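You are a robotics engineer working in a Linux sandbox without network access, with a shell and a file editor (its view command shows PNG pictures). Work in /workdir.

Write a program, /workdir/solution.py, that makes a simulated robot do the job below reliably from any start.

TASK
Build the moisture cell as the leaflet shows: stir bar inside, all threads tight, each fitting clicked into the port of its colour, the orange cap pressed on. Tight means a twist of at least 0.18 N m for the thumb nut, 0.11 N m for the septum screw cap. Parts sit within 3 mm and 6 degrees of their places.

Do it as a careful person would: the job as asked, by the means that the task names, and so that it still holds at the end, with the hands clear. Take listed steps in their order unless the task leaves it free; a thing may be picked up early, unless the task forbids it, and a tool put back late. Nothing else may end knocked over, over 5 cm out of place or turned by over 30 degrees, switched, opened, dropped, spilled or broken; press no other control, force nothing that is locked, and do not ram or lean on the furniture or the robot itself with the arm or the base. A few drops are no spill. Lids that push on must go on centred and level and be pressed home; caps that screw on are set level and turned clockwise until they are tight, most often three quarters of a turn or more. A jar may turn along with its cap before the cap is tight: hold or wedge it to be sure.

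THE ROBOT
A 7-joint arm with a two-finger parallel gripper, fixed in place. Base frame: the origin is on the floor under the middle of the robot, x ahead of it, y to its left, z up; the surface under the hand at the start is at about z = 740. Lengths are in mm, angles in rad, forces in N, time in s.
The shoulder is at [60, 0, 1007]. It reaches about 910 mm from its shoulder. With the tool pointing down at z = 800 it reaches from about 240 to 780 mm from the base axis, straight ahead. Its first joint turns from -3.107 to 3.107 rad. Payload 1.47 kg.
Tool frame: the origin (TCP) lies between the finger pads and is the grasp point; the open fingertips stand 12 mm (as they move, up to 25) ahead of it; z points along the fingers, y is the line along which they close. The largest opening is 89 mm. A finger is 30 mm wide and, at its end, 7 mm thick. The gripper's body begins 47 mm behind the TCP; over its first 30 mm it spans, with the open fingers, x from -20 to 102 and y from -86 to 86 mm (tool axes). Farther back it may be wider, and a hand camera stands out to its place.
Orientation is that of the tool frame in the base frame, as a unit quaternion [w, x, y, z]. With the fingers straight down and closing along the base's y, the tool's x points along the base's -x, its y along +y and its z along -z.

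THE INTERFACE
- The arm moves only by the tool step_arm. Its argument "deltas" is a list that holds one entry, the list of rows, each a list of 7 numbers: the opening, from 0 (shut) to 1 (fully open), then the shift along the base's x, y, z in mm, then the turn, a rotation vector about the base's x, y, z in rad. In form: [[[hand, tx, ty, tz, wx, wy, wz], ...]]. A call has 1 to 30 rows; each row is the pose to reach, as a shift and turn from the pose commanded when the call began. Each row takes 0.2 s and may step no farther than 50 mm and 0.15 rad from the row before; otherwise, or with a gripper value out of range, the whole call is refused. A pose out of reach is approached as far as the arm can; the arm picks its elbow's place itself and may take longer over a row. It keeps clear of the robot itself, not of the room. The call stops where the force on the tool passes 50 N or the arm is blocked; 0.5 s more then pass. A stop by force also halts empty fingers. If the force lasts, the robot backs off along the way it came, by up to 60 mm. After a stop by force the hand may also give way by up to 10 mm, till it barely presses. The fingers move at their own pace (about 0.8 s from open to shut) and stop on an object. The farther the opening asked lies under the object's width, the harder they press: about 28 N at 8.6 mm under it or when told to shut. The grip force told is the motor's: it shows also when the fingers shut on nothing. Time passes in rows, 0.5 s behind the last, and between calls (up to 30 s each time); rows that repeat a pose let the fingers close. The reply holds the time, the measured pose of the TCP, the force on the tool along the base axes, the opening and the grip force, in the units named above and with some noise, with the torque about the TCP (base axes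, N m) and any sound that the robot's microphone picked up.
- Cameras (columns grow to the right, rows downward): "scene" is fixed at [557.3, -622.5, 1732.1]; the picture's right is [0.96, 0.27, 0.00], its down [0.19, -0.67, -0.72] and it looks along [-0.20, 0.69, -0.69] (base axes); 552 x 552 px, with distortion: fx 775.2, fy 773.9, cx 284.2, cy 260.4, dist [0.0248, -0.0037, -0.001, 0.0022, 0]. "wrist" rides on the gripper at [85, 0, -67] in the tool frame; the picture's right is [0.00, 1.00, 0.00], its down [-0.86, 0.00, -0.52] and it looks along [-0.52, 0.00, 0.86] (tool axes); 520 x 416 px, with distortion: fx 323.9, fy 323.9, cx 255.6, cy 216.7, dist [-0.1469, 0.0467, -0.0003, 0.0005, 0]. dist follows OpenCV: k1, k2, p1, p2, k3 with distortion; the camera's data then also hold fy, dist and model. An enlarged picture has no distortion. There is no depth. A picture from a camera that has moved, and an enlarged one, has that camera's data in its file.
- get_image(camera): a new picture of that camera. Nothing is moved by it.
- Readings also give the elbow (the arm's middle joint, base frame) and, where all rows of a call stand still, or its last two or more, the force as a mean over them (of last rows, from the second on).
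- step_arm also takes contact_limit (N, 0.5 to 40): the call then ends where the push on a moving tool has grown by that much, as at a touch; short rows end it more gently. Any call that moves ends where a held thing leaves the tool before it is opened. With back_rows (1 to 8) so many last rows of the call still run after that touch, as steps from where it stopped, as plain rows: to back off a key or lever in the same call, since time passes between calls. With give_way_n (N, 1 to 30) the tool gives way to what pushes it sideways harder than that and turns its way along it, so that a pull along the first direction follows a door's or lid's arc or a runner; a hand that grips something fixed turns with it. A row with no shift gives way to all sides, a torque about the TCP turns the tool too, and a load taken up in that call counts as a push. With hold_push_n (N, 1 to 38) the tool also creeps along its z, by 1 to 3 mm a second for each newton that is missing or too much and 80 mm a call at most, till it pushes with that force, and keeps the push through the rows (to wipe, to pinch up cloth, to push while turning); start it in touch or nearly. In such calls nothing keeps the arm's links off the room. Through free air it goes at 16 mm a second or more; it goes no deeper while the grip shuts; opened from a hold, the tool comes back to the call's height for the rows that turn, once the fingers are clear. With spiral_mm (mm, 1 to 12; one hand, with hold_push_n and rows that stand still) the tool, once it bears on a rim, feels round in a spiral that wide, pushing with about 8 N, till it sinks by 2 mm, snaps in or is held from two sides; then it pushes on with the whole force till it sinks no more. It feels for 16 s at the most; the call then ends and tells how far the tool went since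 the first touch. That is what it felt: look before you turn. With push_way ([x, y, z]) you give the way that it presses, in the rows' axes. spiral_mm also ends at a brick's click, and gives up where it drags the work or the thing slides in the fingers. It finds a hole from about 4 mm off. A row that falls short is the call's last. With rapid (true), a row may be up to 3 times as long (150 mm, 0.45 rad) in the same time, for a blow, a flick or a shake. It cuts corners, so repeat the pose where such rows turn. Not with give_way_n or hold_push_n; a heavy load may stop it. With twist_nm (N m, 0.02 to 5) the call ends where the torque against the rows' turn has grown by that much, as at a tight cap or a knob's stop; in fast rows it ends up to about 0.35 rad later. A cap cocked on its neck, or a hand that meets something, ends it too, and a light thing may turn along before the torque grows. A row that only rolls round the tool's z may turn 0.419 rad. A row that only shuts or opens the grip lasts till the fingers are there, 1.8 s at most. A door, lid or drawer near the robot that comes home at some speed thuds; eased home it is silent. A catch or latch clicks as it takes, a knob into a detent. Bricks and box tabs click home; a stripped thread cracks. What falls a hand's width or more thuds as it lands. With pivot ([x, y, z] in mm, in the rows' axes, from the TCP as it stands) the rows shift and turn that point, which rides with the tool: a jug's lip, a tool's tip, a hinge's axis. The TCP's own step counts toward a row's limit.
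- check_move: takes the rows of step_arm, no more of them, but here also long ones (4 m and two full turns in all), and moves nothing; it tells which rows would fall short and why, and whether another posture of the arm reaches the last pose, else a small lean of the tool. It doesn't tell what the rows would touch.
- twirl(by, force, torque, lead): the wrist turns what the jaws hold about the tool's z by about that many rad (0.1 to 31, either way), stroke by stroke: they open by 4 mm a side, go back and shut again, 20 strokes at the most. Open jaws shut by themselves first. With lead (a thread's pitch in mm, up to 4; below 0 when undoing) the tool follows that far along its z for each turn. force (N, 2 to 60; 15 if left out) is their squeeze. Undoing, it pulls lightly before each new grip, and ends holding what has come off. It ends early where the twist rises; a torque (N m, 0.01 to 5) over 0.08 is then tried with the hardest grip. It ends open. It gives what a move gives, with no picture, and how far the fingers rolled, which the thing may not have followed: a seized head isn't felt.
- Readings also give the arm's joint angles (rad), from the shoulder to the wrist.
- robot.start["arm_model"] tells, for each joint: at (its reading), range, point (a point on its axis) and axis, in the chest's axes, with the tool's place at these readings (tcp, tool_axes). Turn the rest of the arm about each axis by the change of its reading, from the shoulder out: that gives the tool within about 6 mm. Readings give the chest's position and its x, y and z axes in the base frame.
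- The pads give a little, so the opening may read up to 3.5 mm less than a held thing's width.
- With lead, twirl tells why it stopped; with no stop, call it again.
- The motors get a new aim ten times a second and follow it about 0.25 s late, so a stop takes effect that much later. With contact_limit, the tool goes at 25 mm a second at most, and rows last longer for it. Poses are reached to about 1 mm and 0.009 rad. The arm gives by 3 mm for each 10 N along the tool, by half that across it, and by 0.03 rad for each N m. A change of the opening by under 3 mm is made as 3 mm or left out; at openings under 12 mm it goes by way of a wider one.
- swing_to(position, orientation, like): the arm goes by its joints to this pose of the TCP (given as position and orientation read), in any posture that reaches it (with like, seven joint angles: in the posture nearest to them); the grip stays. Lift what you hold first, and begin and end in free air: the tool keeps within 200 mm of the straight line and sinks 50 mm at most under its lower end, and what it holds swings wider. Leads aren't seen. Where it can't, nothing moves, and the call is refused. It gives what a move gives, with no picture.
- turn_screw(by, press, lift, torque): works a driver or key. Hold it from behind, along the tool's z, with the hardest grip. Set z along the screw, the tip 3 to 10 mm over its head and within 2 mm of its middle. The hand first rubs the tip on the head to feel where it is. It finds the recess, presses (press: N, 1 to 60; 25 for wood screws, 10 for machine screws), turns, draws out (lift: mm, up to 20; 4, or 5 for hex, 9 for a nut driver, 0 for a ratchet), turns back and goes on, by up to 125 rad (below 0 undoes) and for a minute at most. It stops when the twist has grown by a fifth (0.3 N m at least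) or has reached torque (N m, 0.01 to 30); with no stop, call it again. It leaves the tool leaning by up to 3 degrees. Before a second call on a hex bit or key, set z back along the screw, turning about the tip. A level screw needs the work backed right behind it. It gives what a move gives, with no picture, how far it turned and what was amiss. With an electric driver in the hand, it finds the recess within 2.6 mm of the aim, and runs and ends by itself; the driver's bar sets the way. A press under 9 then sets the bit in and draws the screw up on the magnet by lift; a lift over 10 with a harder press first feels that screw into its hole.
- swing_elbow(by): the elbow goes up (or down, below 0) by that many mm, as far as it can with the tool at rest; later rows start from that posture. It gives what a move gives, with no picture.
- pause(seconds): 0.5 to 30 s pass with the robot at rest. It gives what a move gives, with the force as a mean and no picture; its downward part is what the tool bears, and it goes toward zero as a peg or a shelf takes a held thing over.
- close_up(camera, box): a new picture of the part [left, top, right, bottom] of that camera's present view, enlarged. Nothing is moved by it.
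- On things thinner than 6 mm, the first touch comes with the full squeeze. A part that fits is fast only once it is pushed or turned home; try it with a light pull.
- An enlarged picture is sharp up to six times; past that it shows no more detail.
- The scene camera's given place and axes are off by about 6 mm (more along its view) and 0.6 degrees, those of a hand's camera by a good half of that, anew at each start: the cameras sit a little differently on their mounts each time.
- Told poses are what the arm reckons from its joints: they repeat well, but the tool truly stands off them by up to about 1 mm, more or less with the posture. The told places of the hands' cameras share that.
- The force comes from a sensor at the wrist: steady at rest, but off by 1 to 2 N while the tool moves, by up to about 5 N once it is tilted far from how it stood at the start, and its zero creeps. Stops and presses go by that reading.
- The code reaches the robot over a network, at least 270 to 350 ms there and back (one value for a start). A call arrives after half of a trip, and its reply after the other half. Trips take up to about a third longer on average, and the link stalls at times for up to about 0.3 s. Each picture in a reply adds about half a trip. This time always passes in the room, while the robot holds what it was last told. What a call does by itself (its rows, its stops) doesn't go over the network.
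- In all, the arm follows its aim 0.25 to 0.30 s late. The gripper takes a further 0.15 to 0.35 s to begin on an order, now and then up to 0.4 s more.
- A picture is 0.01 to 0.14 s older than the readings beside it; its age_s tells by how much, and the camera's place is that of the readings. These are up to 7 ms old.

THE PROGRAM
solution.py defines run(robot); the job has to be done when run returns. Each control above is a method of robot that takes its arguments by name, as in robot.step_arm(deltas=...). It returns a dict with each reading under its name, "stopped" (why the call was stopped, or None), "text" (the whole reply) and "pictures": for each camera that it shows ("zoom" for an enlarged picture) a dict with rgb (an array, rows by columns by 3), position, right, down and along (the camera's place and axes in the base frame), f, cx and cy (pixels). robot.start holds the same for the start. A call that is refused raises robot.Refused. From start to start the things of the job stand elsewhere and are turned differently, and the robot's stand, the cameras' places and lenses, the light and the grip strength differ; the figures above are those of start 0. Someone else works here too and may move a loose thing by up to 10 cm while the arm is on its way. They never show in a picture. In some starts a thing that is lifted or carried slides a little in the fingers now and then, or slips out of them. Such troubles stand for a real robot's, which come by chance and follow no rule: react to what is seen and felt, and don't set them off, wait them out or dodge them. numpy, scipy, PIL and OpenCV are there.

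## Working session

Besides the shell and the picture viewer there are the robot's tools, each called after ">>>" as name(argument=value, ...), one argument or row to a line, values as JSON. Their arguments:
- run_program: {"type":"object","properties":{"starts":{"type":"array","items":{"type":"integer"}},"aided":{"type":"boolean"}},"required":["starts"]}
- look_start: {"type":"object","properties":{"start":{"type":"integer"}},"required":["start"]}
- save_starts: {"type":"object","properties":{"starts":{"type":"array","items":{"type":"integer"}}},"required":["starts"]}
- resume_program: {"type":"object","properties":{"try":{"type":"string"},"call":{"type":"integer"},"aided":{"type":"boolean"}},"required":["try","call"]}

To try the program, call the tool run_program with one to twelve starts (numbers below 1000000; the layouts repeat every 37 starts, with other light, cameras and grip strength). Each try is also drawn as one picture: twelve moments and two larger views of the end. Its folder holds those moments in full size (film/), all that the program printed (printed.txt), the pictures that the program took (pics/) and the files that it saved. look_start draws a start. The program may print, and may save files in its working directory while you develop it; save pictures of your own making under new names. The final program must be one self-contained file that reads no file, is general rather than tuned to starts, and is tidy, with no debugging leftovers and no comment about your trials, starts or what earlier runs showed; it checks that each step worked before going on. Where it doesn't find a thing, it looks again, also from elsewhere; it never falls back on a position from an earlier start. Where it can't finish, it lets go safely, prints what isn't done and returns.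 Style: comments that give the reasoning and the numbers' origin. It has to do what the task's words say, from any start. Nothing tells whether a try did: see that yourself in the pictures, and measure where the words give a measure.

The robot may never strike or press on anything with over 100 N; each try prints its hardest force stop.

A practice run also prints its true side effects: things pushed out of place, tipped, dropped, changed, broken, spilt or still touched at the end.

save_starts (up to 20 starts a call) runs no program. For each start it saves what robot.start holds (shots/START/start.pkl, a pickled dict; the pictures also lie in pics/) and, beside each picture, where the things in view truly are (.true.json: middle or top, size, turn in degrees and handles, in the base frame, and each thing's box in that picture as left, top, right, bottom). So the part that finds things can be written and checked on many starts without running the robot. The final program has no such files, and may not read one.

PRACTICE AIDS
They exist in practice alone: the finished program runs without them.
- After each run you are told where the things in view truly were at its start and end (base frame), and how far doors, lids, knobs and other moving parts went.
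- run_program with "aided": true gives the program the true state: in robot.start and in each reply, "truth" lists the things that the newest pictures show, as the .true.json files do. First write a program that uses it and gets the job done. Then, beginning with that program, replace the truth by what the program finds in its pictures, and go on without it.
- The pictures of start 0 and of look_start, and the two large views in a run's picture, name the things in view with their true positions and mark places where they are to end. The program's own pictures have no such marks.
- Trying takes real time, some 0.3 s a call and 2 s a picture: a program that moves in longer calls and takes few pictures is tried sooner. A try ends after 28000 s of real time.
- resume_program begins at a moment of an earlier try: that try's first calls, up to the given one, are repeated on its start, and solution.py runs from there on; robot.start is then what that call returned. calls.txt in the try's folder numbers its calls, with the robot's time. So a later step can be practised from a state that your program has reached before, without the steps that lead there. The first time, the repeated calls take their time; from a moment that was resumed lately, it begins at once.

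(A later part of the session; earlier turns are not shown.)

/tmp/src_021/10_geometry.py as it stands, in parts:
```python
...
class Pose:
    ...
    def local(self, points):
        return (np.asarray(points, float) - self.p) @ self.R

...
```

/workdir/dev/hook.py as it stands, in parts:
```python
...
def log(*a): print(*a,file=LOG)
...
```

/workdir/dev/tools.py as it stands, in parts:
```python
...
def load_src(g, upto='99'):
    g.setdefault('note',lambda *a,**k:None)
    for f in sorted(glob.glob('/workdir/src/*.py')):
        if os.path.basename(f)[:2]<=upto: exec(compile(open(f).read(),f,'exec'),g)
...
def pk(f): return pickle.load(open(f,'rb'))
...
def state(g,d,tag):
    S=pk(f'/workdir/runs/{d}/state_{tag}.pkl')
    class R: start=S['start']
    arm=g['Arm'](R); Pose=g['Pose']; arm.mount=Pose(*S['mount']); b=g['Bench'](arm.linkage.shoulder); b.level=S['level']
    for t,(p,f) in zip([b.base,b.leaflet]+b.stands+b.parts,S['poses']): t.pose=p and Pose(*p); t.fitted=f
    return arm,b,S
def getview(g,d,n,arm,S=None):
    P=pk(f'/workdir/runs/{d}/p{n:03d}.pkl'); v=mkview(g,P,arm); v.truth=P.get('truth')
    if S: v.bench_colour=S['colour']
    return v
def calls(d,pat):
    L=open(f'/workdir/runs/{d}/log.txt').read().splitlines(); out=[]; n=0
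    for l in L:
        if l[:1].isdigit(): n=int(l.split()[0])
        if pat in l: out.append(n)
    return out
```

View /workdir/v/a.png

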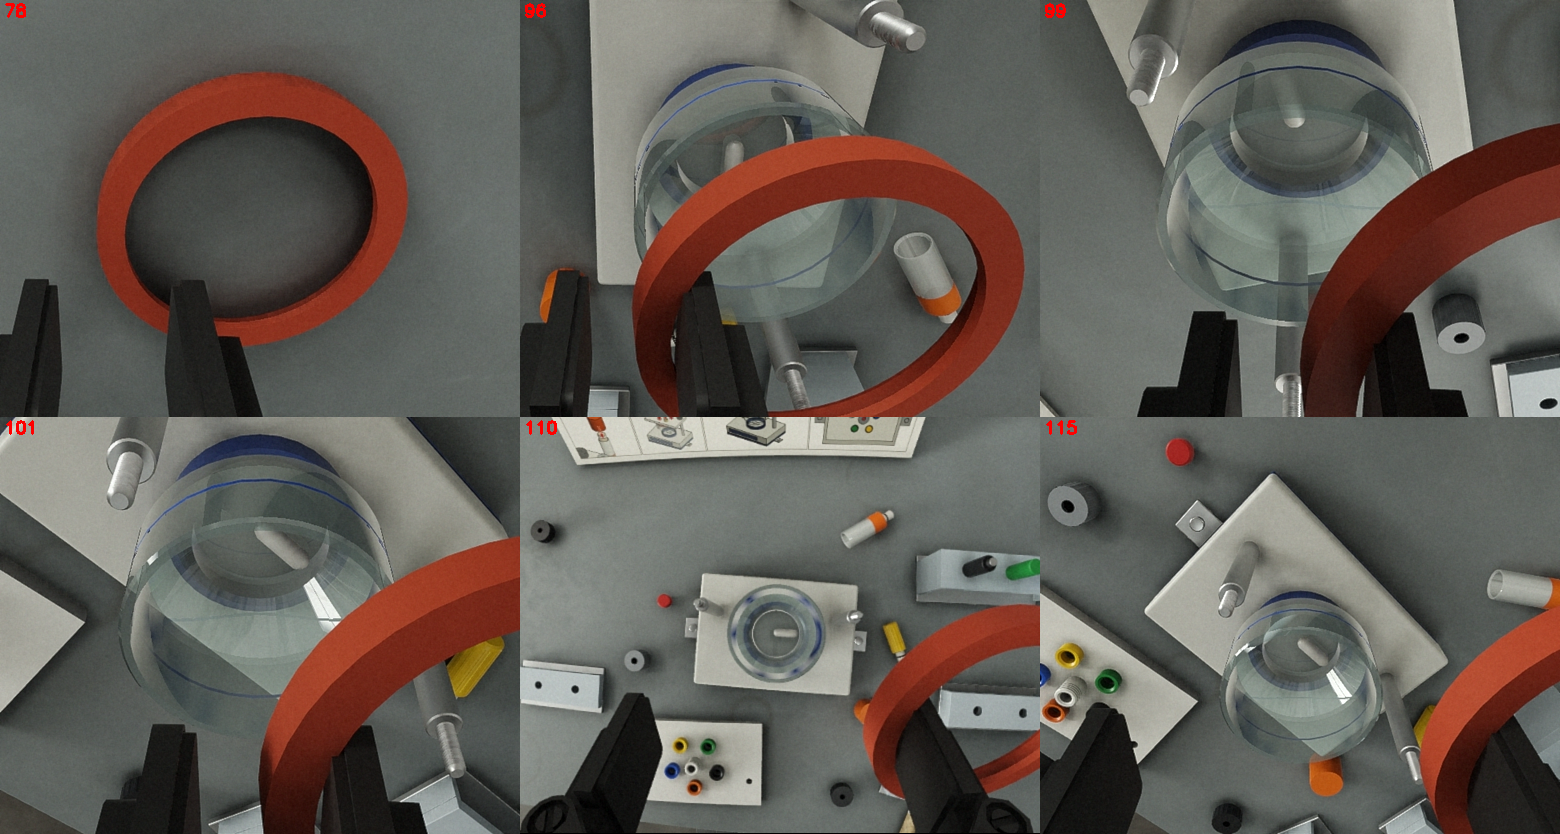

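```bash
cd /workdir/dev; cat > t55.py <<'EOF'
from tools import *
load_src(globals())
d='021_start16'; arm,b,S=state(globals(),d,'02')
ims=[]
for n in (82,87,96,99,101,110):
    P=pk(f'/workdir/runs/{d}/p{n:03d}.pkl'); v=getview(globals(),d,n,arm,S)
    T=[t for t in v.truth or [] if t['name']=='seal ring']
    print(n,'w',P['width'],[(v.tool.local(t['centre']),t['tilt'],t['yaw'],round(math.degrees(v.tool.yaw))) for t in T])
for s in (1,12,15,18,19,37,40,41,43,44,47):
    d=f'021_start{s}'; arm,b,S=state(globals(),d,'02'); n0=S['n']
    L=open(f'/workdir/runs/{d}/log.txt').read().splitlines()
    for n in [c for c in calls(d,'# in hand') if c>n0][:2]:
        v=getview(globals(),d,n,arm,S); T=[t for t in v.truth or [] if t['name']=='seal ring']
        print(s,n,[(v.tool.local(t['centre']),t['tilt'],round((t['yaw']-math.degrees(v.tool.yaw))%360)) for t in T],pk(f'/workdir/runs/{d}/p{n:03d}.pkl')['width'],end=' | ')
    print()
EOF
python t55.py; awk '/DONE stir bar/{f=1} f' ../runs/015_start16/log.txt | cut -c1-200 | sed -n '1,32p' | grep -v swing_to
```

```text
82 w 10.8 [(array([ 0.05, 41.28, 25.32]), 0, -15.0, 120)]
87 w 10.8 [(array([-0.35, 41.71, 20.31]), 3, 0.0, 135)]
96 w 21.6 [(array([ 0.36, 46.95, 23.49]), 5, 0.0, 135)]
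99 w 21.6 [(array([ 0.19, 46.25, 25.01]), 9, 165.0, -60)]
101 w 21.6 [(array([-0.94, 45.92, 23.87]), 10, -45.0, 90)]
110 w 88.8 [(array([ 0.5 , 79.68, 12.3 ]), 31, -80.0, 49)]
1 127 [(array([-0.07, 40.83, 25.73]), 0, 117)] 11.2 | 1 154 [(array([-0.36, 40.36, 27.34]), 0, 126)] 11.2 | 
12 151 [(array([-16.55,  42.39,  22.21]), 0, 55)] 8.3 | 12 154 [(array([-15.63,  42.16,  22.61]), 0, 55)] 8.3 | 
15 121 [(array([-0.15, 42.2 , 25.65]), 0, 178)] 10.9 | 15 126 [(array([ 1.  , 41.41, 26.04]), 0, 179)] 10.9 | 
18 82 [(array([ 0.05, 40.25, 26.32]), 0, 126)] 11.3 | 18 87 [(array([-0.29, 39.75, 26.49]), 0, 126)] 11.3 | 
19 82 [(array([-0.52, 42.36, 25.38]), 0, 22)] 10.8 | 19 87 [(array([-0.49, 42.24, 24.67]), 1, 21)] 10.8 | 
37 113 [(array([-1.41, 41.02, 24.57]), 0, 62)] 11.2 | 37 118 [(array([-0.59, 41.49, 23.59]), 1, 62)] 11.2 | 
40 87 [(array([ 0.14, 41.21, 25.02]), 0, 134)] 10.8 | 40 92 [(array([-0.25, 41.26, 24.14]), 1, 134)] 10.8 | 
41 82 [(array([-0.17, 40.87, 24.57]), 0, 79)] 11.6 | 41 87 [(array([ 0.23, 40.65, 24.52]), 1, 79)] 11.6 | 
43 103 [(array([-0.49, 40.39, 25.47]), 1, 331)] 11.0 | 43 108 [(array([-0.71, 40.8 , 25.33]), 1, 330)] 11.0 | 
44 77 [(array([ 0.09, 40.51, 24.36]), 1, 125)] 11.5 | 44 82 [(array([-0.24, 41.86, 25.37]), 1, 124)] 11.5 | 
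47 81 [(array([ 0.53, 41.57, 25.9 ]), 0, 322)] 11.2 | 47 86 [(array([ 0.34, 41.16, 25.93]), 0, 322)] 11.2 | 
# DONE stir bar
# plan seal ring (np.float64(2.8), np.float64(3.832434021614483e-09), array([ 0.,  0., -1.]), array([ 0. , 40.7,  6.8]))
71 step_arm (2, array([0.29, 0.  , 0.  , 0.  , 0.  , 0.  , 0.  ]), {}) t 136.4 p [416.1, 471.1, 925.8] F [-0.09, 0.08, 0.05] T [0.01, 0.0, 0.0] w 25.5 0.1 2.1s
74 close_up None
# inspect seal ring [0.34 0.09 0.  ] 0.81 0.67
75 step_arm (1, array([  0.29,  -0.06,   0.29, -29.75,   0.  ,   0.  ,   0.  ]), {}) t 143.9 p [51.9, 679.8, 803.3] F [-0.1, 0.1, 0.0] T [-0.02, -0.02, -0.01] w 25.5 0.0 2.4s
76 step_arm (1, array([ 0.29, -0.18, -0.31, -0.58,  0.  ,  0.  ,  0.  ]), {}) t 145.8 p [50.5, 679.3, 802.4] F [-0.1, 0.1, 0.1] T [-0.01, -0.02, 0.0] w 25.5 0.0 2.1s
77 step_arm (1, array([ 0.29,  0.35, -0.04, -0.08,  0.  ,  0.  ,  0.  ]), {}) t 146.8 p [50.7, 679.3, 802.4] F [0.0, 0.2, 0.0] T [-0.04, -0.01, 0.0] w 25.5 0.1 1.2s
78 step_arm (7, array([  0.29,  -0.  ,  -0.  , -30.25,   0.  ,   0.  ,   0.  ]), {'contact_limit': 4.0}) t 149.0 p [50.9, 678.9, 771.3] F [-0.1, 0.1, 0.3] T [-0.03, -0.03, 0.01] w 25.5 0.1 3.0s
79 step_arm (1, array([0.29, 0.32, 0.14, 0.42, 0.  , 0.  , 0.  ]), {}) t 150.1 p [51.9, 679.4, 771.5] F [-0.1, 0.1, 0.2] T [-0.02, -0.03, 0.0] w 25.5 0.0 1.9s
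80 step_arm (2, array([0., 0., 0., 0., 0., 0., 0.]), {}) t 151.9 p [51.8, 679.4, 771.5] F [-0.1, 0.11, 0.28] T [-0.03, -0.01, 0.01] w 10.8 28.1 3.1s
81 close_up None
# in hand [ 0.2   0.51 -0.6 ] [-0.01  0.   -0.  ] 0.81
82 step_arm (1, array([ 0.,  0.,  0., 30.,  0.,  0.,  0.]), {}) t 154.5 p [51.4, 678.4, 800.7] F [-0.3, 0.3, 0.0] T [-0.05, -0.04, 0.0] w 10.8 27.5 5.9s
85 step_arm (1, array([  0.  ,   0.19,   0.01, -30.  ,  -0.  ,  -0.  ,   0.  ]), {}) t 160.7 p [415.6, 414.7, 893.8] F [-0.2, 0.2, -0.1] T [-0.04, -0.04, 0.0] w 10.8 28.0 3.1s
86 close_up None
# in hand [ 0.13  0.65 -0.51] [-0.01  0.   -0.  ] 0.85
# sight glass cell [ 0.29 -0.53  0.01] 0.68
87 step_arm (1, array([  0.  ,  -0.56,  -0.62, -12.8 ,  -0.  ,   0.  ,   0.  ]), {}) t 162.5 p [414.9, 414.6, 881.6] F [0.1, 0.1, 0.0] T [-0.03, 0.0, 0.0] w 10.8 27.8 3.9s
88 step_arm (1, array([ 0.  ,  0.15, -0.38, -0.35,  0.  ,  0.  ,  0.  ]), {}) t 163.5 p [414.8, 414.5, 881.1] F [0.1, 0.1, -0.1] T [-0.03, -0.01, 0.0] w 10.8 28.6 2.2s
89 step_arm (1, array([ 0.  ,  0.12, -0.19, -0.05,  0.  ,  0.  ,  0.  ]), {}) t 164.6 p [415.4, 413.5, 880.0] F [0.0, 0.0, 0.1] T [0.0, -0.01, 0.01] w 10.8 28.1 2.5s
90 step_arm (6, array([  0.  ,  -0.  ,  -0.  , -13.02,   0.  ,   0.  ,   0.  ]), {'contact_limit': 4.0}) t 166.8 p [415.6, 414.0, 870.3] F [0.3, 0.4, 0.3] T [-0.03, 0.02, 0.01] w 10.8 28.0 stopped in 
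# touch 1.32 [ 0.3   0.4   0.2  -0.03  0.03  0.  ]
91 step_arm (2, array([ 0.  , -1.23, -1.38, -5.32, -0.01,  0.01,  0.  ]), {}) t 168.0 p [415.2, 413.9, 869.9] F [0.6, -0.1, 6.0] T [0.04, -0.03, 0.02] w 10.8 28.1 4.4s
# pushed -0.08 [ 0.6  -0.1   5.9   0.04 -0.02  0.01] False
92 step_arm (2, array([ 0.  ,  1.61,  1.17,  5.14,  0.01, -0.01, -0.  ]), {}) t 169.3 p [415.2, 414.0, 870.0] F [0.4, 0.4, 0.7] T [-0.02, 0.01, 0.0] w 10.8 28.1 3.9s
93 step_arm (2, array([0.24, 0.  , 0.  , 0.  , 0.  , 0.  , 0.  ]), {}) t 170.9 p [414.8, 413.9, 870.2] F [-0.69, -0.53, 0.99] T [0.01, 0.06, 0.0] w 21.6 0.1 5.6s
94 step_arm (2, array([ 0.24,  0.  ,  0.  , 45.  ,  0.  ,  0.  ,  0.  ]), {}) t 172.2 p [415.6, 413.7, 915.1] F [0.1, 0.3, -0.4] T [-0.05, 0.02, 0.0] w 21.6 0.0 3.5s
```

```bash
cd /workdir; ls; wc -l src/*; ls runs | tail -30; cat dev/build.py
```

```text
dev
pics
runs
shots
solution.py
src
start0
v
   221 src/10_geometry.py
   304 src/20_vision.py
   146 src/30_kit.py
   269 src/40_arm.py
   163 src/50_bench.py
   249 src/60_finding.py
   311 src/70_grasps.py
   256 src/80_eyes.py
   195 src/85_hands.py
   310 src/90_build.py
  2424 total
015_start8
015_start9
016_start16
017_start16
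018_start15
019_start15
020_start18
020_start19
020_start37
020_start39
020_start40
020_start41
020_start42
020_start43
020_start44
020_start45
020_start46
020_start47
021_start1
021_start12
021_start15
021_start16
021_start18
021_start19
021_start37
021_start40
021_start41
021_start43
021_start44
021_start47
import sys, glob
out=''.join(open(f).read() for f in sorted(glob.glob('/workdir/src/*.py')))
for f in sys.argv[1:]: out+='\n\n'+open('/workdir/dev/'+f+'.py').read()
open('/workdir/solution.py','w').write(out)
print(len(out.splitlines()),'lines')
```

```bash
cd /workdir; cat src/90_build*
```

```text
# ---------------------------------------------------------------- the leaflet's steps

class Step:
    """A part, its seat in the frame of the thing that takes it, and how far it travels inside that thing.

    rim: the height over its seat at which the close fit begins, if that is less than the entry.
    thread: pitch in mm and the twist to ask for in N m. snaps: it clicks home under a push."""

    def __init__(self, thing, host, seat, entry, rim=None, thread=None, snaps=False):
        self.thing, self.host, self.seat, self.entry, self.rim = thing, host, seat, entry, rim or entry
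        self.thread, self.snaps = thread, snaps
        self.inserted = False  # the part stands at or over its seat, with the hand off it
        self.fast = False  # it has been heard to click, or felt to be tight
        self.pressed_again = False
        self.secures = None  # the step before, if its part lies loose till this one is done

    @property
    def goal(self):
        return self.host.pose * self.seat


def leaflet_steps(bench):
    base, part = bench.base, bench.part
    glass, lid, tube = part(GLASS), part(LID), part(TUBE)
    nuts = [thing for thing in bench.parts if thing.kind is NUT]

    def plug(kind, colour):
        length = kind.grip[1]
        return Step(part(kind), lid, Pose(PORTS[colour] + UP * (PORT_TOP - length)), length, PLUG_LENGTH, snaps=True)

    # The twists are 1.4 times those that count as tight, to allow for the sensor and the pads' give.
    return [Step(glass, base, Pose(UP * (BASE_TOP - BASE_SINK)), 10.5),
            # The fingers reach no deeper into the glass than to 26 mm over its foot.
            Step(part(BAR), glass, Pose([-BAR.middle[2], 0, 26], turn(EY * math.pi / 2)), 50),
            Step(part(RING), glass, Pose(UP * (GLASS.height - 9)), 9),
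            Step(lid, base, Pose(UP * (STUD_SHOULDER - BASE_SINK)), 19.5),
            *(Step(nut, base, Pose(stud + UP * (STUD_SHOULDER + LID_TOP - BASE_SINK)), 9.5, thread=(1.0, 0.25))
              for nut, stud in zip(nuts, STUDS)),
            Step(part(SEPTUM), lid, Pose(UP * (NECK_TOP - 8)), 8),
            Step(part(SCREW_CAP), lid, Pose(UP * (NECK_TOP - 9)), 18, 9.5, (2.0, 0.16)),
            plug(TUBE, 'orange'),
            Step(part(SIEVE), tube, Pose(UP * 20), 45.5),
            Step(part(CAP), tube, Pose(UP * 57), 20, 9, snaps=True),
            plug(DOSER, 'blue'), plug(ELECTRODE, 'black'), plug(STOPPER, 'yellow'), plug(DRAIN, 'green')]


class Build:
    """Goes through the steps, checks each, and mends what goes wrong."""

    def __init__(self, robot):
        self.arm = Arm(robot)
        self.bench = Bench(self.arm.linkage.shoulder)
        self.pilot = Pilot(self.arm, self.bench)
        self.eyes = Eyes(self.pilot)
        self.hands = Hands(self.eyes)
        self.to_do = leaflet_steps(self.bench)
        for before, step in itertools.pairwise(self.to_do):
            step.secures = None if before.thread or before.snaps else before
        self.seen = set()  # the steps whose parts were seen in place since anything last went amiss

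    def build(self):
        self.persist(self.eyes.get_bearings, 3)
        while self.to_do:
            step = self.to_do[0]
            if step.thing.kind in (GLASS, LID):
                self.clear_site()
            self.persist(lambda: self.carry_out(step), 7)
            self.to_do.pop(0)
            note('DONE', step.thing.kind.name)

    def persist(self, action, attempts):
        """Tries an action till it goes through, each time with an empty hand."""
        for left in reversed(range(attempts)):
            try:
                self.empty_hand()
                return action()
            except Trouble as trouble:
                if not left:
                    raise
                print(f'Trying again: {trouble}.')
                self.seen.clear()
                note('TROUBLE', trouble)

    def empty_hand(self):
        """Puts a part that is still held back where it came from, or notes where it was lost."""
        hands, thing = self.hands, self.pilot.carried
        if thing:
            self.arm.grip(self.arm.opening)
            if hands.holding:
                hands.set_down(hands.origin)
            else:
                pose, self.pilot.carried = hands.load, None
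                self.eyes.lost[thing] = pose(thing.kind.middle)

    def clear_site(self):
        """Moves away the parts that the hand could no longer get at when their turn comes."""
        bench, poses, hemmed_in = self.bench, {step.thing: step.thing.pose for step in self.to_do}, []
        for step in self.to_do:
            thing = step.thing
            if (thing.pose and step is not self.to_do[0] and BASE.hull.distance(bench.base.pose.local(thing.middle)) < 110
                    and thing.kind.rests[0] != 'racked' and thing.kind.radius < 20
                    and not any(ways_out(self.pilot, thing, rest) for rest in parking_rests(thing))):
                hemmed_in.append(thing)
            thing.pose = step.goal
        for thing, pose in poses.items():
            thing.pose = pose
        for thing in hemmed_in:
            # What can't be moved now is tried again in its turn.
            with contextlib.suppress(Trouble):
                self.persist(lambda: self.park(thing), 2)

    def park(self, thing, make_room=True):
        """Moves a part to the open bench; if it can't be got at, its nearest neighbour goes first."""
        note('park', thing.kind.name)
        self.seen.clear()
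        for _ in range(6):
            if thing.pose is None:
                self.eyes.find_again(thing)
            if plan := parking(self.pilot, self.eyes.finder, thing):
                if self.hands.take(thing, *plan[1:]):
                    self.hands.set_down(plan[0])
                    thing.pose = thing.pose.shifted(-UP * self.bench.clearance(thing.kind, thing.pose))
                    return
            elif plan := shoving(self.pilot, self.eyes.finder, thing):
                note('drag', plan[0].p, plan[0].axis, plan[2])
                self.hands.shove(thing, *plan)
            elif make_room and (neighbours := self.neighbours(thing)):
                self.park(neighbours[0], False)
            else:
                break
        raise Trouble(f'the fingers can not get at the {thing.kind.name}')

    def neighbours(self, thing):
        """The parts still to be built in that lie within 80 mm of one, the nearest first."""
        points = thing.pose(husk(thing.kind))
        gaps = {step.thing: step.thing.kind.hull.distance(step.thing.pose.local(points)).min() for step in self.to_do
                if step.thing is not thing and step.thing.pose and not step.inserted}
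        return sorted((other for other in gaps if gaps[other] < 80), key=gaps.get)

    def fetch(self, step):
        """Takes a part in a hold with which it can be built in, by way of the open bench if need be."""
        thing, kind = step.thing, step.thing.kind
        # The fingers go inside the glass, with the bar and with the ring.
        end = destination(self.pilot, thing, step.goal, (step.host,) if step.host.kind is GLASS else ())
        for _ in range(5):
            if thing.pose is None:
                self.eyes.find_again(thing)
            if step.secures and step.secures not in self.seen and norm((thing.pose.p - step.goal.p)[:2]) > 30:
                self.carry_out(step.secures)
            plan = best_hold(holds_for(kind, thing.pose, step.goal), source(self.pilot, thing), end)
            note('plan', kind.name, plan and (plan[0].cost, plan[1].cost, plan[0].tool.axis, plan[0].tool(UP * tips_ahead(plan[0].width))))
            if plan is None:
                self.park(thing)
            elif self.hands.take(thing, *plan):
                return end.approach(plan[0])
        raise Trouble(f'the {kind.name} could not be taken')

    def carry_out(self, step):
        thing = step.thing
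        # A part that slipped out over its place may have fallen into it.
        if thing in self.eyes.lost and norm((self.eyes.lost[thing] - step.goal(thing.kind.middle))[:2]) < 30:
            self.look_at(step)
        if not step.inserted:
            self.insert(step)
        if step.thread and not step.fast:
            self.tighten(step)
        if step.snaps and not step.fast:
            self.arm.clicked = False
            self.hands.press(thing, step.goal)
            step.fast = self.arm.clicked
        height = self.look_at(step)
        if height is None:
            raise Trouble(f'the {thing.kind.name} is not at its place')
        if height > 2.5 or (step.snaps and not step.fast):
            # A push fit is pressed once more before it is taken out and put in afresh.
            step.inserted, step.fast = step.snaps and not step.pressed_again, False
            step.pressed_again = step.inserted
            raise Trouble(f'the {thing.kind.name} is not home and stands {height:.0f} mm over its seat')
        self.seen.add(step)

    def look_at(self, step):
        """Looks for a part at its place and records what is seen; gives its height over its seat, or None."""
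        thing, goal, eyes = step.thing, step.goal, self.eyes
        thing.pose, heights = goal, []
        if thing.kind is BAR:
            thing.pose = eyes.bar_in_glass(step.host)
            heights = [0.0] if thing.pose else []
        else:
            # Bad news is believed only when further looks bear it out.
            for _ in eyes.stations_round(thing, goal):
                if pose := eyes.on_cell(thing, goal, step.host):
                    heights.append(pose.p[2] - goal.p[2])
                    if heights[-1] < 2:
                        break
            if heights and min(heights) > 2.5:
                thing.pose = goal.shifted(UP * min(heights))
        step.inserted = bool(heights)
        if heights:
            eyes.lost.pop(thing, None)
        else:
            thing.pose, step.fast = None, False
            eyes.lost.setdefault(thing, goal(thing.kind.middle))
        return min(heights, default=None)

    def insert(self, step):
        """Brings a part to its place and takes it as far home as the hold allows."""
        hands, kind = self.hands, step.thing.kind
        placing = self.fetch(step)
        self.arm.clicked = step.fast = False
        for _ in range(3):
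            goal = hands.carry(placing, step.entry + 15, step.host)
            if self.lower(step, goal):
                break
        else:
            raise Trouble(f'the {kind.name} does not go in')
        if step.thread:
            self.start_thread(step, goal)
        else:
            step.fast = step.snaps and self.arm.clicked
            step.inserted = True
            hands.let_go(placing.opening, step.goal)

    def lower(self, step, goal):
        """Lowers the carried part into its place; tells whether it went in. If not, it is lifted out again."""
        arm, hands = self.arm, self.hands
        hands.aim(goal, step.entry + 3)
        if step.thing.kind is BAR:
            return hands.feel_down(hands.left(goal)) < 15
        if step.entry > step.rim + 20 and hands.feel_down(step.entry - step.rim) < 3:
            # A thin tail goes in first, with room to spare; it is the plug that needs the aim.
            hands.aim(goal, step.rim + 3, UP * (step.entry - step.rim))
        # Threads and the ramps of clicks begin well over the seat, but past the rim.
        past_rim = step.rim - 1.3
        enough = past_rim if step.thread else past_rim - 2 if step.snaps else 2.0
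        for second_try in (False, True):
            if second_try:
                hands.feel_round()
                note('spiral', hands.left(goal), arm.wrench, arm.clicked)
            hands.feel_down(hands.left(goal) + 2, stride=2.5 if step.rim < 30 else 3.5)
            left = hands.left(goal)
            note('touch', left, arm.wrench)
            if left < past_rim and not step.thread and (step.snaps or left > 1):
                # The pads' friction bears 26 N; if the tool sinks past the seat, the part slides in them.
                hands.push(26 if step.snaps else 8, goal.p, arm.pose.p[2] - left + (-2.5 if step.snaps else 1))
            if hands.left(goal) < enough:
                return True
        # A part that sticks is in after all; pulling harder would lift what it sticks in.
        return bool(arm.shift(UP * (step.entry + 3 - hands.left(goal)), stride=5, contact_limit=6))

    def start_thread(self, step, goal):
        """Gives a nut or cap its first turn with the grip that brought it, so that it can't tip on its thread."""
        left, (pitch, torque) = self.hands.left(goal), step.thread
        step.thing.pose, self.pilot.carried, step.inserted = goal, None, True
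        rolled, _ = self.hands.twirl(2 * math.pi, pitch, torque)
        self.run_down(step, goal, left - rolled * pitch / (2 * math.pi))

    def run_down(self, step, goal, left):
        """Turns a threaded part that stands between the open fingers, `left` mm over its seat, till it is tight."""
        arm, kind, (pitch, torque) = self.arm, step.thing.kind, step.thread
        for _ in range(5):
            # The part may have slid in the fingers on its way, so each round begins with the pads well down on it.
            tips = kind.grip[1] + 1.5 + max(left, 0)
            arm.settle(Pose(goal(UP * (tips + tips_ahead(kind.grip[0]))), arm.pose.R), within=0.6)
            rolled, step.fast = self.hands.twirl(20, pitch, torque)
            left -= rolled * pitch / (2 * math.pi)
            note('twirled', left, step.fast)
            if step.fast:
                break
        self.hands.rise()
        if not step.fast:
            raise Trouble(f'the {kind.name} did not get tight')

    def tighten(self, step):
        """Comes back to a threaded part that stands on its thread."""
        kind, goal = step.thing.kind, step.goal
        left = self.look_at(step)
        if left is None:
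            raise Trouble(f'the {kind.name} is not at its place')
        hold = holds_for(kind, goal, goal)[0]
        coming = destination(self.pilot, step.thing, goal).approach(hold)
        if coming.pose is None:
            raise Trouble(f'there is no room to turn the {kind.name}')
        self.pilot.set_jaws(coming.opening)
        above = (coming.pose * hold.tool).shifted(UP * (max(left, 0) + 25))
        self.pilot.travel(above, coming.posture)
        if self.hands.feel_down(25) > 2.5:
            raise Trouble(f'the fingers met something on their way to the {kind.name}')
        self.run_down(step, goal, left)

    def withdraw(self):
        """Leaves the hand empty, open and well above the bench."""
        for _ in range(2):
            with contextlib.suppress(Trouble):
                self.empty_hand()
        with contextlib.suppress(Trouble):
            self.arm.shift(UP * self.pilot.headroom(self.arm.pose, 39))
            if not self.pilot.carried:
                self.pilot.set_jaws(FULL_OPEN)


def run(robot):
    build = Build(robot)
    try:
        build.build()
        print('The moisture cell is built.')
    except Trouble as trouble:
        print(f'Stopped: {trouble}. Not done: ' + ', '.join(step.thing.kind.name for step in build.to_do) + '.')
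    build.withdraw()
```

```bash
cd /workdir; cat src/85_hands*
```

```text
# ---------------------------------------------------------------- handling

class Hands:
    """Takes parts up, brings them to their places, and presses and screws them home."""

    def __init__(self, eyes):
        self.eyes, self.pilot, self.arm, self.bench = eyes, eyes.pilot, eyes.arm, eyes.bench
        self.hold, self.origin = None, None  # how the carried part is held, and the approach that took it
        self.doubted = set()  # the parts that were once let go again because they looked wrong in the fingers

    @property
    def load(self):
        """The pose of the carried part."""
        return self.arm.pose * self.pilot.seat

    @property
    def holding(self):
        """The pads give by up to 3.5 mm; empty fingers go on to the opening asked, 8 mm or more under the width."""
        return self.arm.width > self.hold.width - 4.5

    def check_hold(self):
        if not self.holding:
            raise Trouble(f'the {self.pilot.carried.kind.name} slipped out of the fingers')

    def feel_down(self, distance, limit=4.0, stride=5.0):
        """Sinks till it has gone so far or the push has grown by the limit; gives how much was left to go."""
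        end = self.arm.pose.p[2] - distance
        self.arm.shift(-UP * distance, stride=stride, contact_limit=limit)
        return self.arm.pose.p[2] - end

    def push(self, force, point, home):
        """Pushes down through a point, harder and harder, till it clicks, the tool has sunk to the height
        `home` or the force is reached; then takes the load off. Side forces would jam a plug, so each step
        also undoes those that it feels."""
        arm = self.arm
        for _ in range(16):
            if arm.clicked or arm.pose.p[2] < home or arm.wrench[2] > force - 1.5:
                break
            arm.bear(min(max(arm.wrench[2], 0) + 6, force), point)
        note('pushed', arm.pose.p[2] - home, arm.wrench, arm.clicked)
        arm.bear(0, point)

    def feel_round(self):
        """Finds an opening on whose rim the carried part has caught."""
        self.arm.rows(np.zeros((2, 6)), hold_push_n=8, spiral_mm=3, push_way=[0, 0, -1])
        self.arm.bear(0, self.load.p)

    def take(self, thing, hold, taking):
        """Grasps a part after a close look at it. If it has moved, records that and tells so with False."""
        arm, pilot = self.arm, self.pilot
        thing.pose = taking.pose
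        pilot.set_jaws(taking.opening)
        tool, points = thing.pose * hold.tool, thing.pose(husk(thing.kind))
        above = tool.shifted(UP * pilot.headroom(tool, 10))
        lookouts = [above.shifted(-tool.axis * back) for back in (30, 15, 0)]
        postures, awkward = arm.linkage.inverse(lookouts, taking.posture)
        k = next((k for k in (0, 1) if awkward[k] < np.inf and pilot.gap(lookouts[k], postures[k]) > 8), 2)
        hidden_from_lookout = self.eyes.covered(lookouts[k], points, (thing,)) > 0.4
        if hidden_from_lookout:
            next(self.eyes.stations(points, 215, (thing,), 0.1), None)
        else:
            pilot.travel(lookouts[k], postures[k])
        pose = self.eyes.inspect(thing)
        if pose is None:
            self.eyes.find_again(thing)
            return False
        moved = np.linalg.norm(pose(husk(thing.kind)) - points, axis=1).max()
        thing.pose, tool = pose, pose * hold.tool
        if moved > 4 or (moved > 1.2 and np.isinf(source(pilot, thing).tightness([tool], taking.opening)[0])):
            return False
        if hidden_from_lookout:
            pilot.travel(lookouts[k], postures[k])
        self.origin = Approach(pose, taking.posture, taking.opening)
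        self.close_on(thing, hold, tool, above.p[2] - tool.p[2])
        # The part can have been moved since the close look, and yet have come between the fingers.
        _, share = self.eyes.in_hand(self.eyes.close_up(self.load(husk(thing.kind)), 12, ()))
        if share < 0.35 and thing not in self.doubted:
            self.doubted.add(thing)
            self.let_go(taking.opening, pose)
            return False
        return True

    def close_on(self, thing, hold, tool, height):
        """Comes down from a height to a tool pose, and shuts the fingers on the part there."""
        arm, tip = self.arm, UP * tips_ahead(hold.width)
        arm.move(tool.shifted(UP * height))
        arm.settle(tool.shifted(UP * height), tip, 0.7)
        left = self.feel_down(arm.pose.p[2] - tool.p[2])
        if left > 2.5:
            self.pilot.blocked.append(tool)
            raise Trouble(f'the fingers met something on their way to the {thing.kind.name}')
        arm.settle(tool.shifted(UP * max(left, 0)), tip, 0.7)
        arm.grip(max(hold.width - 10, 0) if hold.width > 22 else 0)
        if not -4.5 < arm.width - hold.width < 2:
            self.pilot.blocked.append(tool)
            arm.grip(self.origin.opening)
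            raise Trouble(f'the fingers did not close on the {thing.kind.name}')
        # Shutting has drawn the part into the middle between the pads.
        seat = arm.pose.inverse() * thing.pose
        anchor = hold.tool(tip)
        self.pilot.carried, self.pilot.seat, self.hold = thing, seat.shifted(-EY * seat(anchor)[1]), hold
        thing.pose = None

    def carry(self, placing, height, host=None):
        """Carries the part to a height over the pose that an approach gives, and looks how it sits in the
        fingers. Gives that pose as the same picture has it, so that the camera's errors cancel."""
        pilot, kind = self.pilot, self.pilot.carried.kind
        tool = (placing.pose * pilot.seat.inverse()).shifted(UP * height)
        pilot.travel(tool, placing.posture)
        self.check_hold()
        view = self.eyes.close_up(np.vstack([self.load(husk(kind)), placing.pose(husk(kind))]), 15, (host,))
        seat, share = self.eyes.in_hand(view)
        if share > 0.45:
            # A swing of under 0.025 rad is within the fit's scatter.
            swung = norm(rotvec_of(seat.R @ pilot.seat.R.T)) > 0.025 or kind is LID
            pilot.seat = seat if swung else pilot.seat.shifted(seat(kind.middle) - pilot.seat(kind.middle))
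        if host is None or kind is LID:  # the lid hides the studs
            return placing.pose
        view.screens.append((kind.solids, self.load))
        return placing.pose.shifted(self.eyes.sight(host, view))

    def aim(self, goal, height, point=(0, 0, 0)):
        """Brings a point of the carried part exactly over its goal."""
        tool = goal.shifted(UP * height) * self.pilot.seat.inverse()
        if self.arm.move(tool, 15):
            raise Trouble(f'the hand was stopped with the {self.pilot.carried.kind.name} in it')
        self.arm.settle(tool, self.pilot.seat(point), 0.3)
        self.arm.tare()

    def left(self, goal):
        """How far the carried part still stands over its goal."""
        self.check_hold()
        return self.load.p[2] - goal.p[2]

    def let_go(self, opening, pose):
        """Opens the fingers on a part that then rests in a pose, and rises clear of it."""
        thing, self.pilot.carried = self.pilot.carried, None
        thing.pose = pose
        self.arm.grip(opening)
        self.arm.shift(UP * 12, stride=2.5)  # rubber clings to a pad, and rides up with it at a quick start
        self.rise()

    def rise(self):
        self.pilot.rise(max(30, self.pilot.headroom(self.arm.pose, 24)))

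    def set_down(self, placing):
        """Sets the carried part on the bench, or back into the stand that it came from."""
        points = placing.pose(husk(self.pilot.carried.kind))
        entry = next((lift for lift in range(0, 80, 4) if self.bench.room(points + UP * lift, 0) > 0), 0)
        self.carry(placing, entry + 25)
        self.aim(placing.pose, entry + 6)
        self.feel_down(entry + 9, stride=2.5)
        self.let_go(placing.opening, placing.pose)

    def shove(self, thing, tool, posture, shift):
        """Slides a part over the bench with the shut fingers, which come down behind it at a tool pose."""
        arm = self.arm
        self.pilot.set_jaws(0)
        above = tool.shifted(UP * self.pilot.headroom(tool, 10))
        self.pilot.travel(above, posture)
        arm.settle(above, UP * tips_ahead(0), 0.7)
        self.pilot.blocked.append(tool)  # should the part stay where it is, the next try is another one
        if self.feel_down(arm.pose.p[2] - tool.p[2]) < 2.5:
            start = arm.pose.p
            arm.shift(shift + unit(shift) * 4, stride=5, contact_limit=6)
            arm.shift(-unit(shift) * 3)
            self.eyes.lost[thing], thing.pose = thing.middle + arm.pose.p - start, None
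        self.rise()

    def press(self, thing, pose):
        """Presses a part home from above with the shut fingertips: harder than the pads' friction would allow."""
        arm, kind = self.arm, thing.kind
        site = Site(self.pilot, kind, pose, (thing,), (0,))
        tips = UP * (kind.height + tips_ahead(0))
        holds = [Hold(tool_down(tips + EX * aside, 0), 0, 0) for aside in (0, 4, -4, 7, -7)]
        hold, coming = next(((hold, coming) for hold in holds if (coming := site.approach(hold)).pose), (None, None))
        if hold is None:
            raise Trouble(f'there is no room to press on the {kind.name}')
        self.pilot.set_jaws(0)
        above = (coming.pose * hold.tool).shifted(UP * 16)
        self.pilot.travel(above, coming.posture)
        arm.settle(above, UP * tips_ahead(0), 0.7)
        arm.tare()
        self.feel_down(19, stride=2.5)
        # The stiffest push fits take 45 N, and the robot stops itself at 50.
        self.push(45, pose(UP * kind.height), above.p[2] - 19)
        self.rise()

    def twirl(self, angle, lead, torque):
        """Turns a threaded part clockwise; gives how far, and whether the twist rose to the torque."""
        reply = self.arm.call('twirl', by=angle, force=15, torque=torque, lead=lead)
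        self.arm.opening = self.arm.width + 0.3
        return abs(reply['fingers rolled']), 'torque asked' in (reply['stopped'] or '')
```

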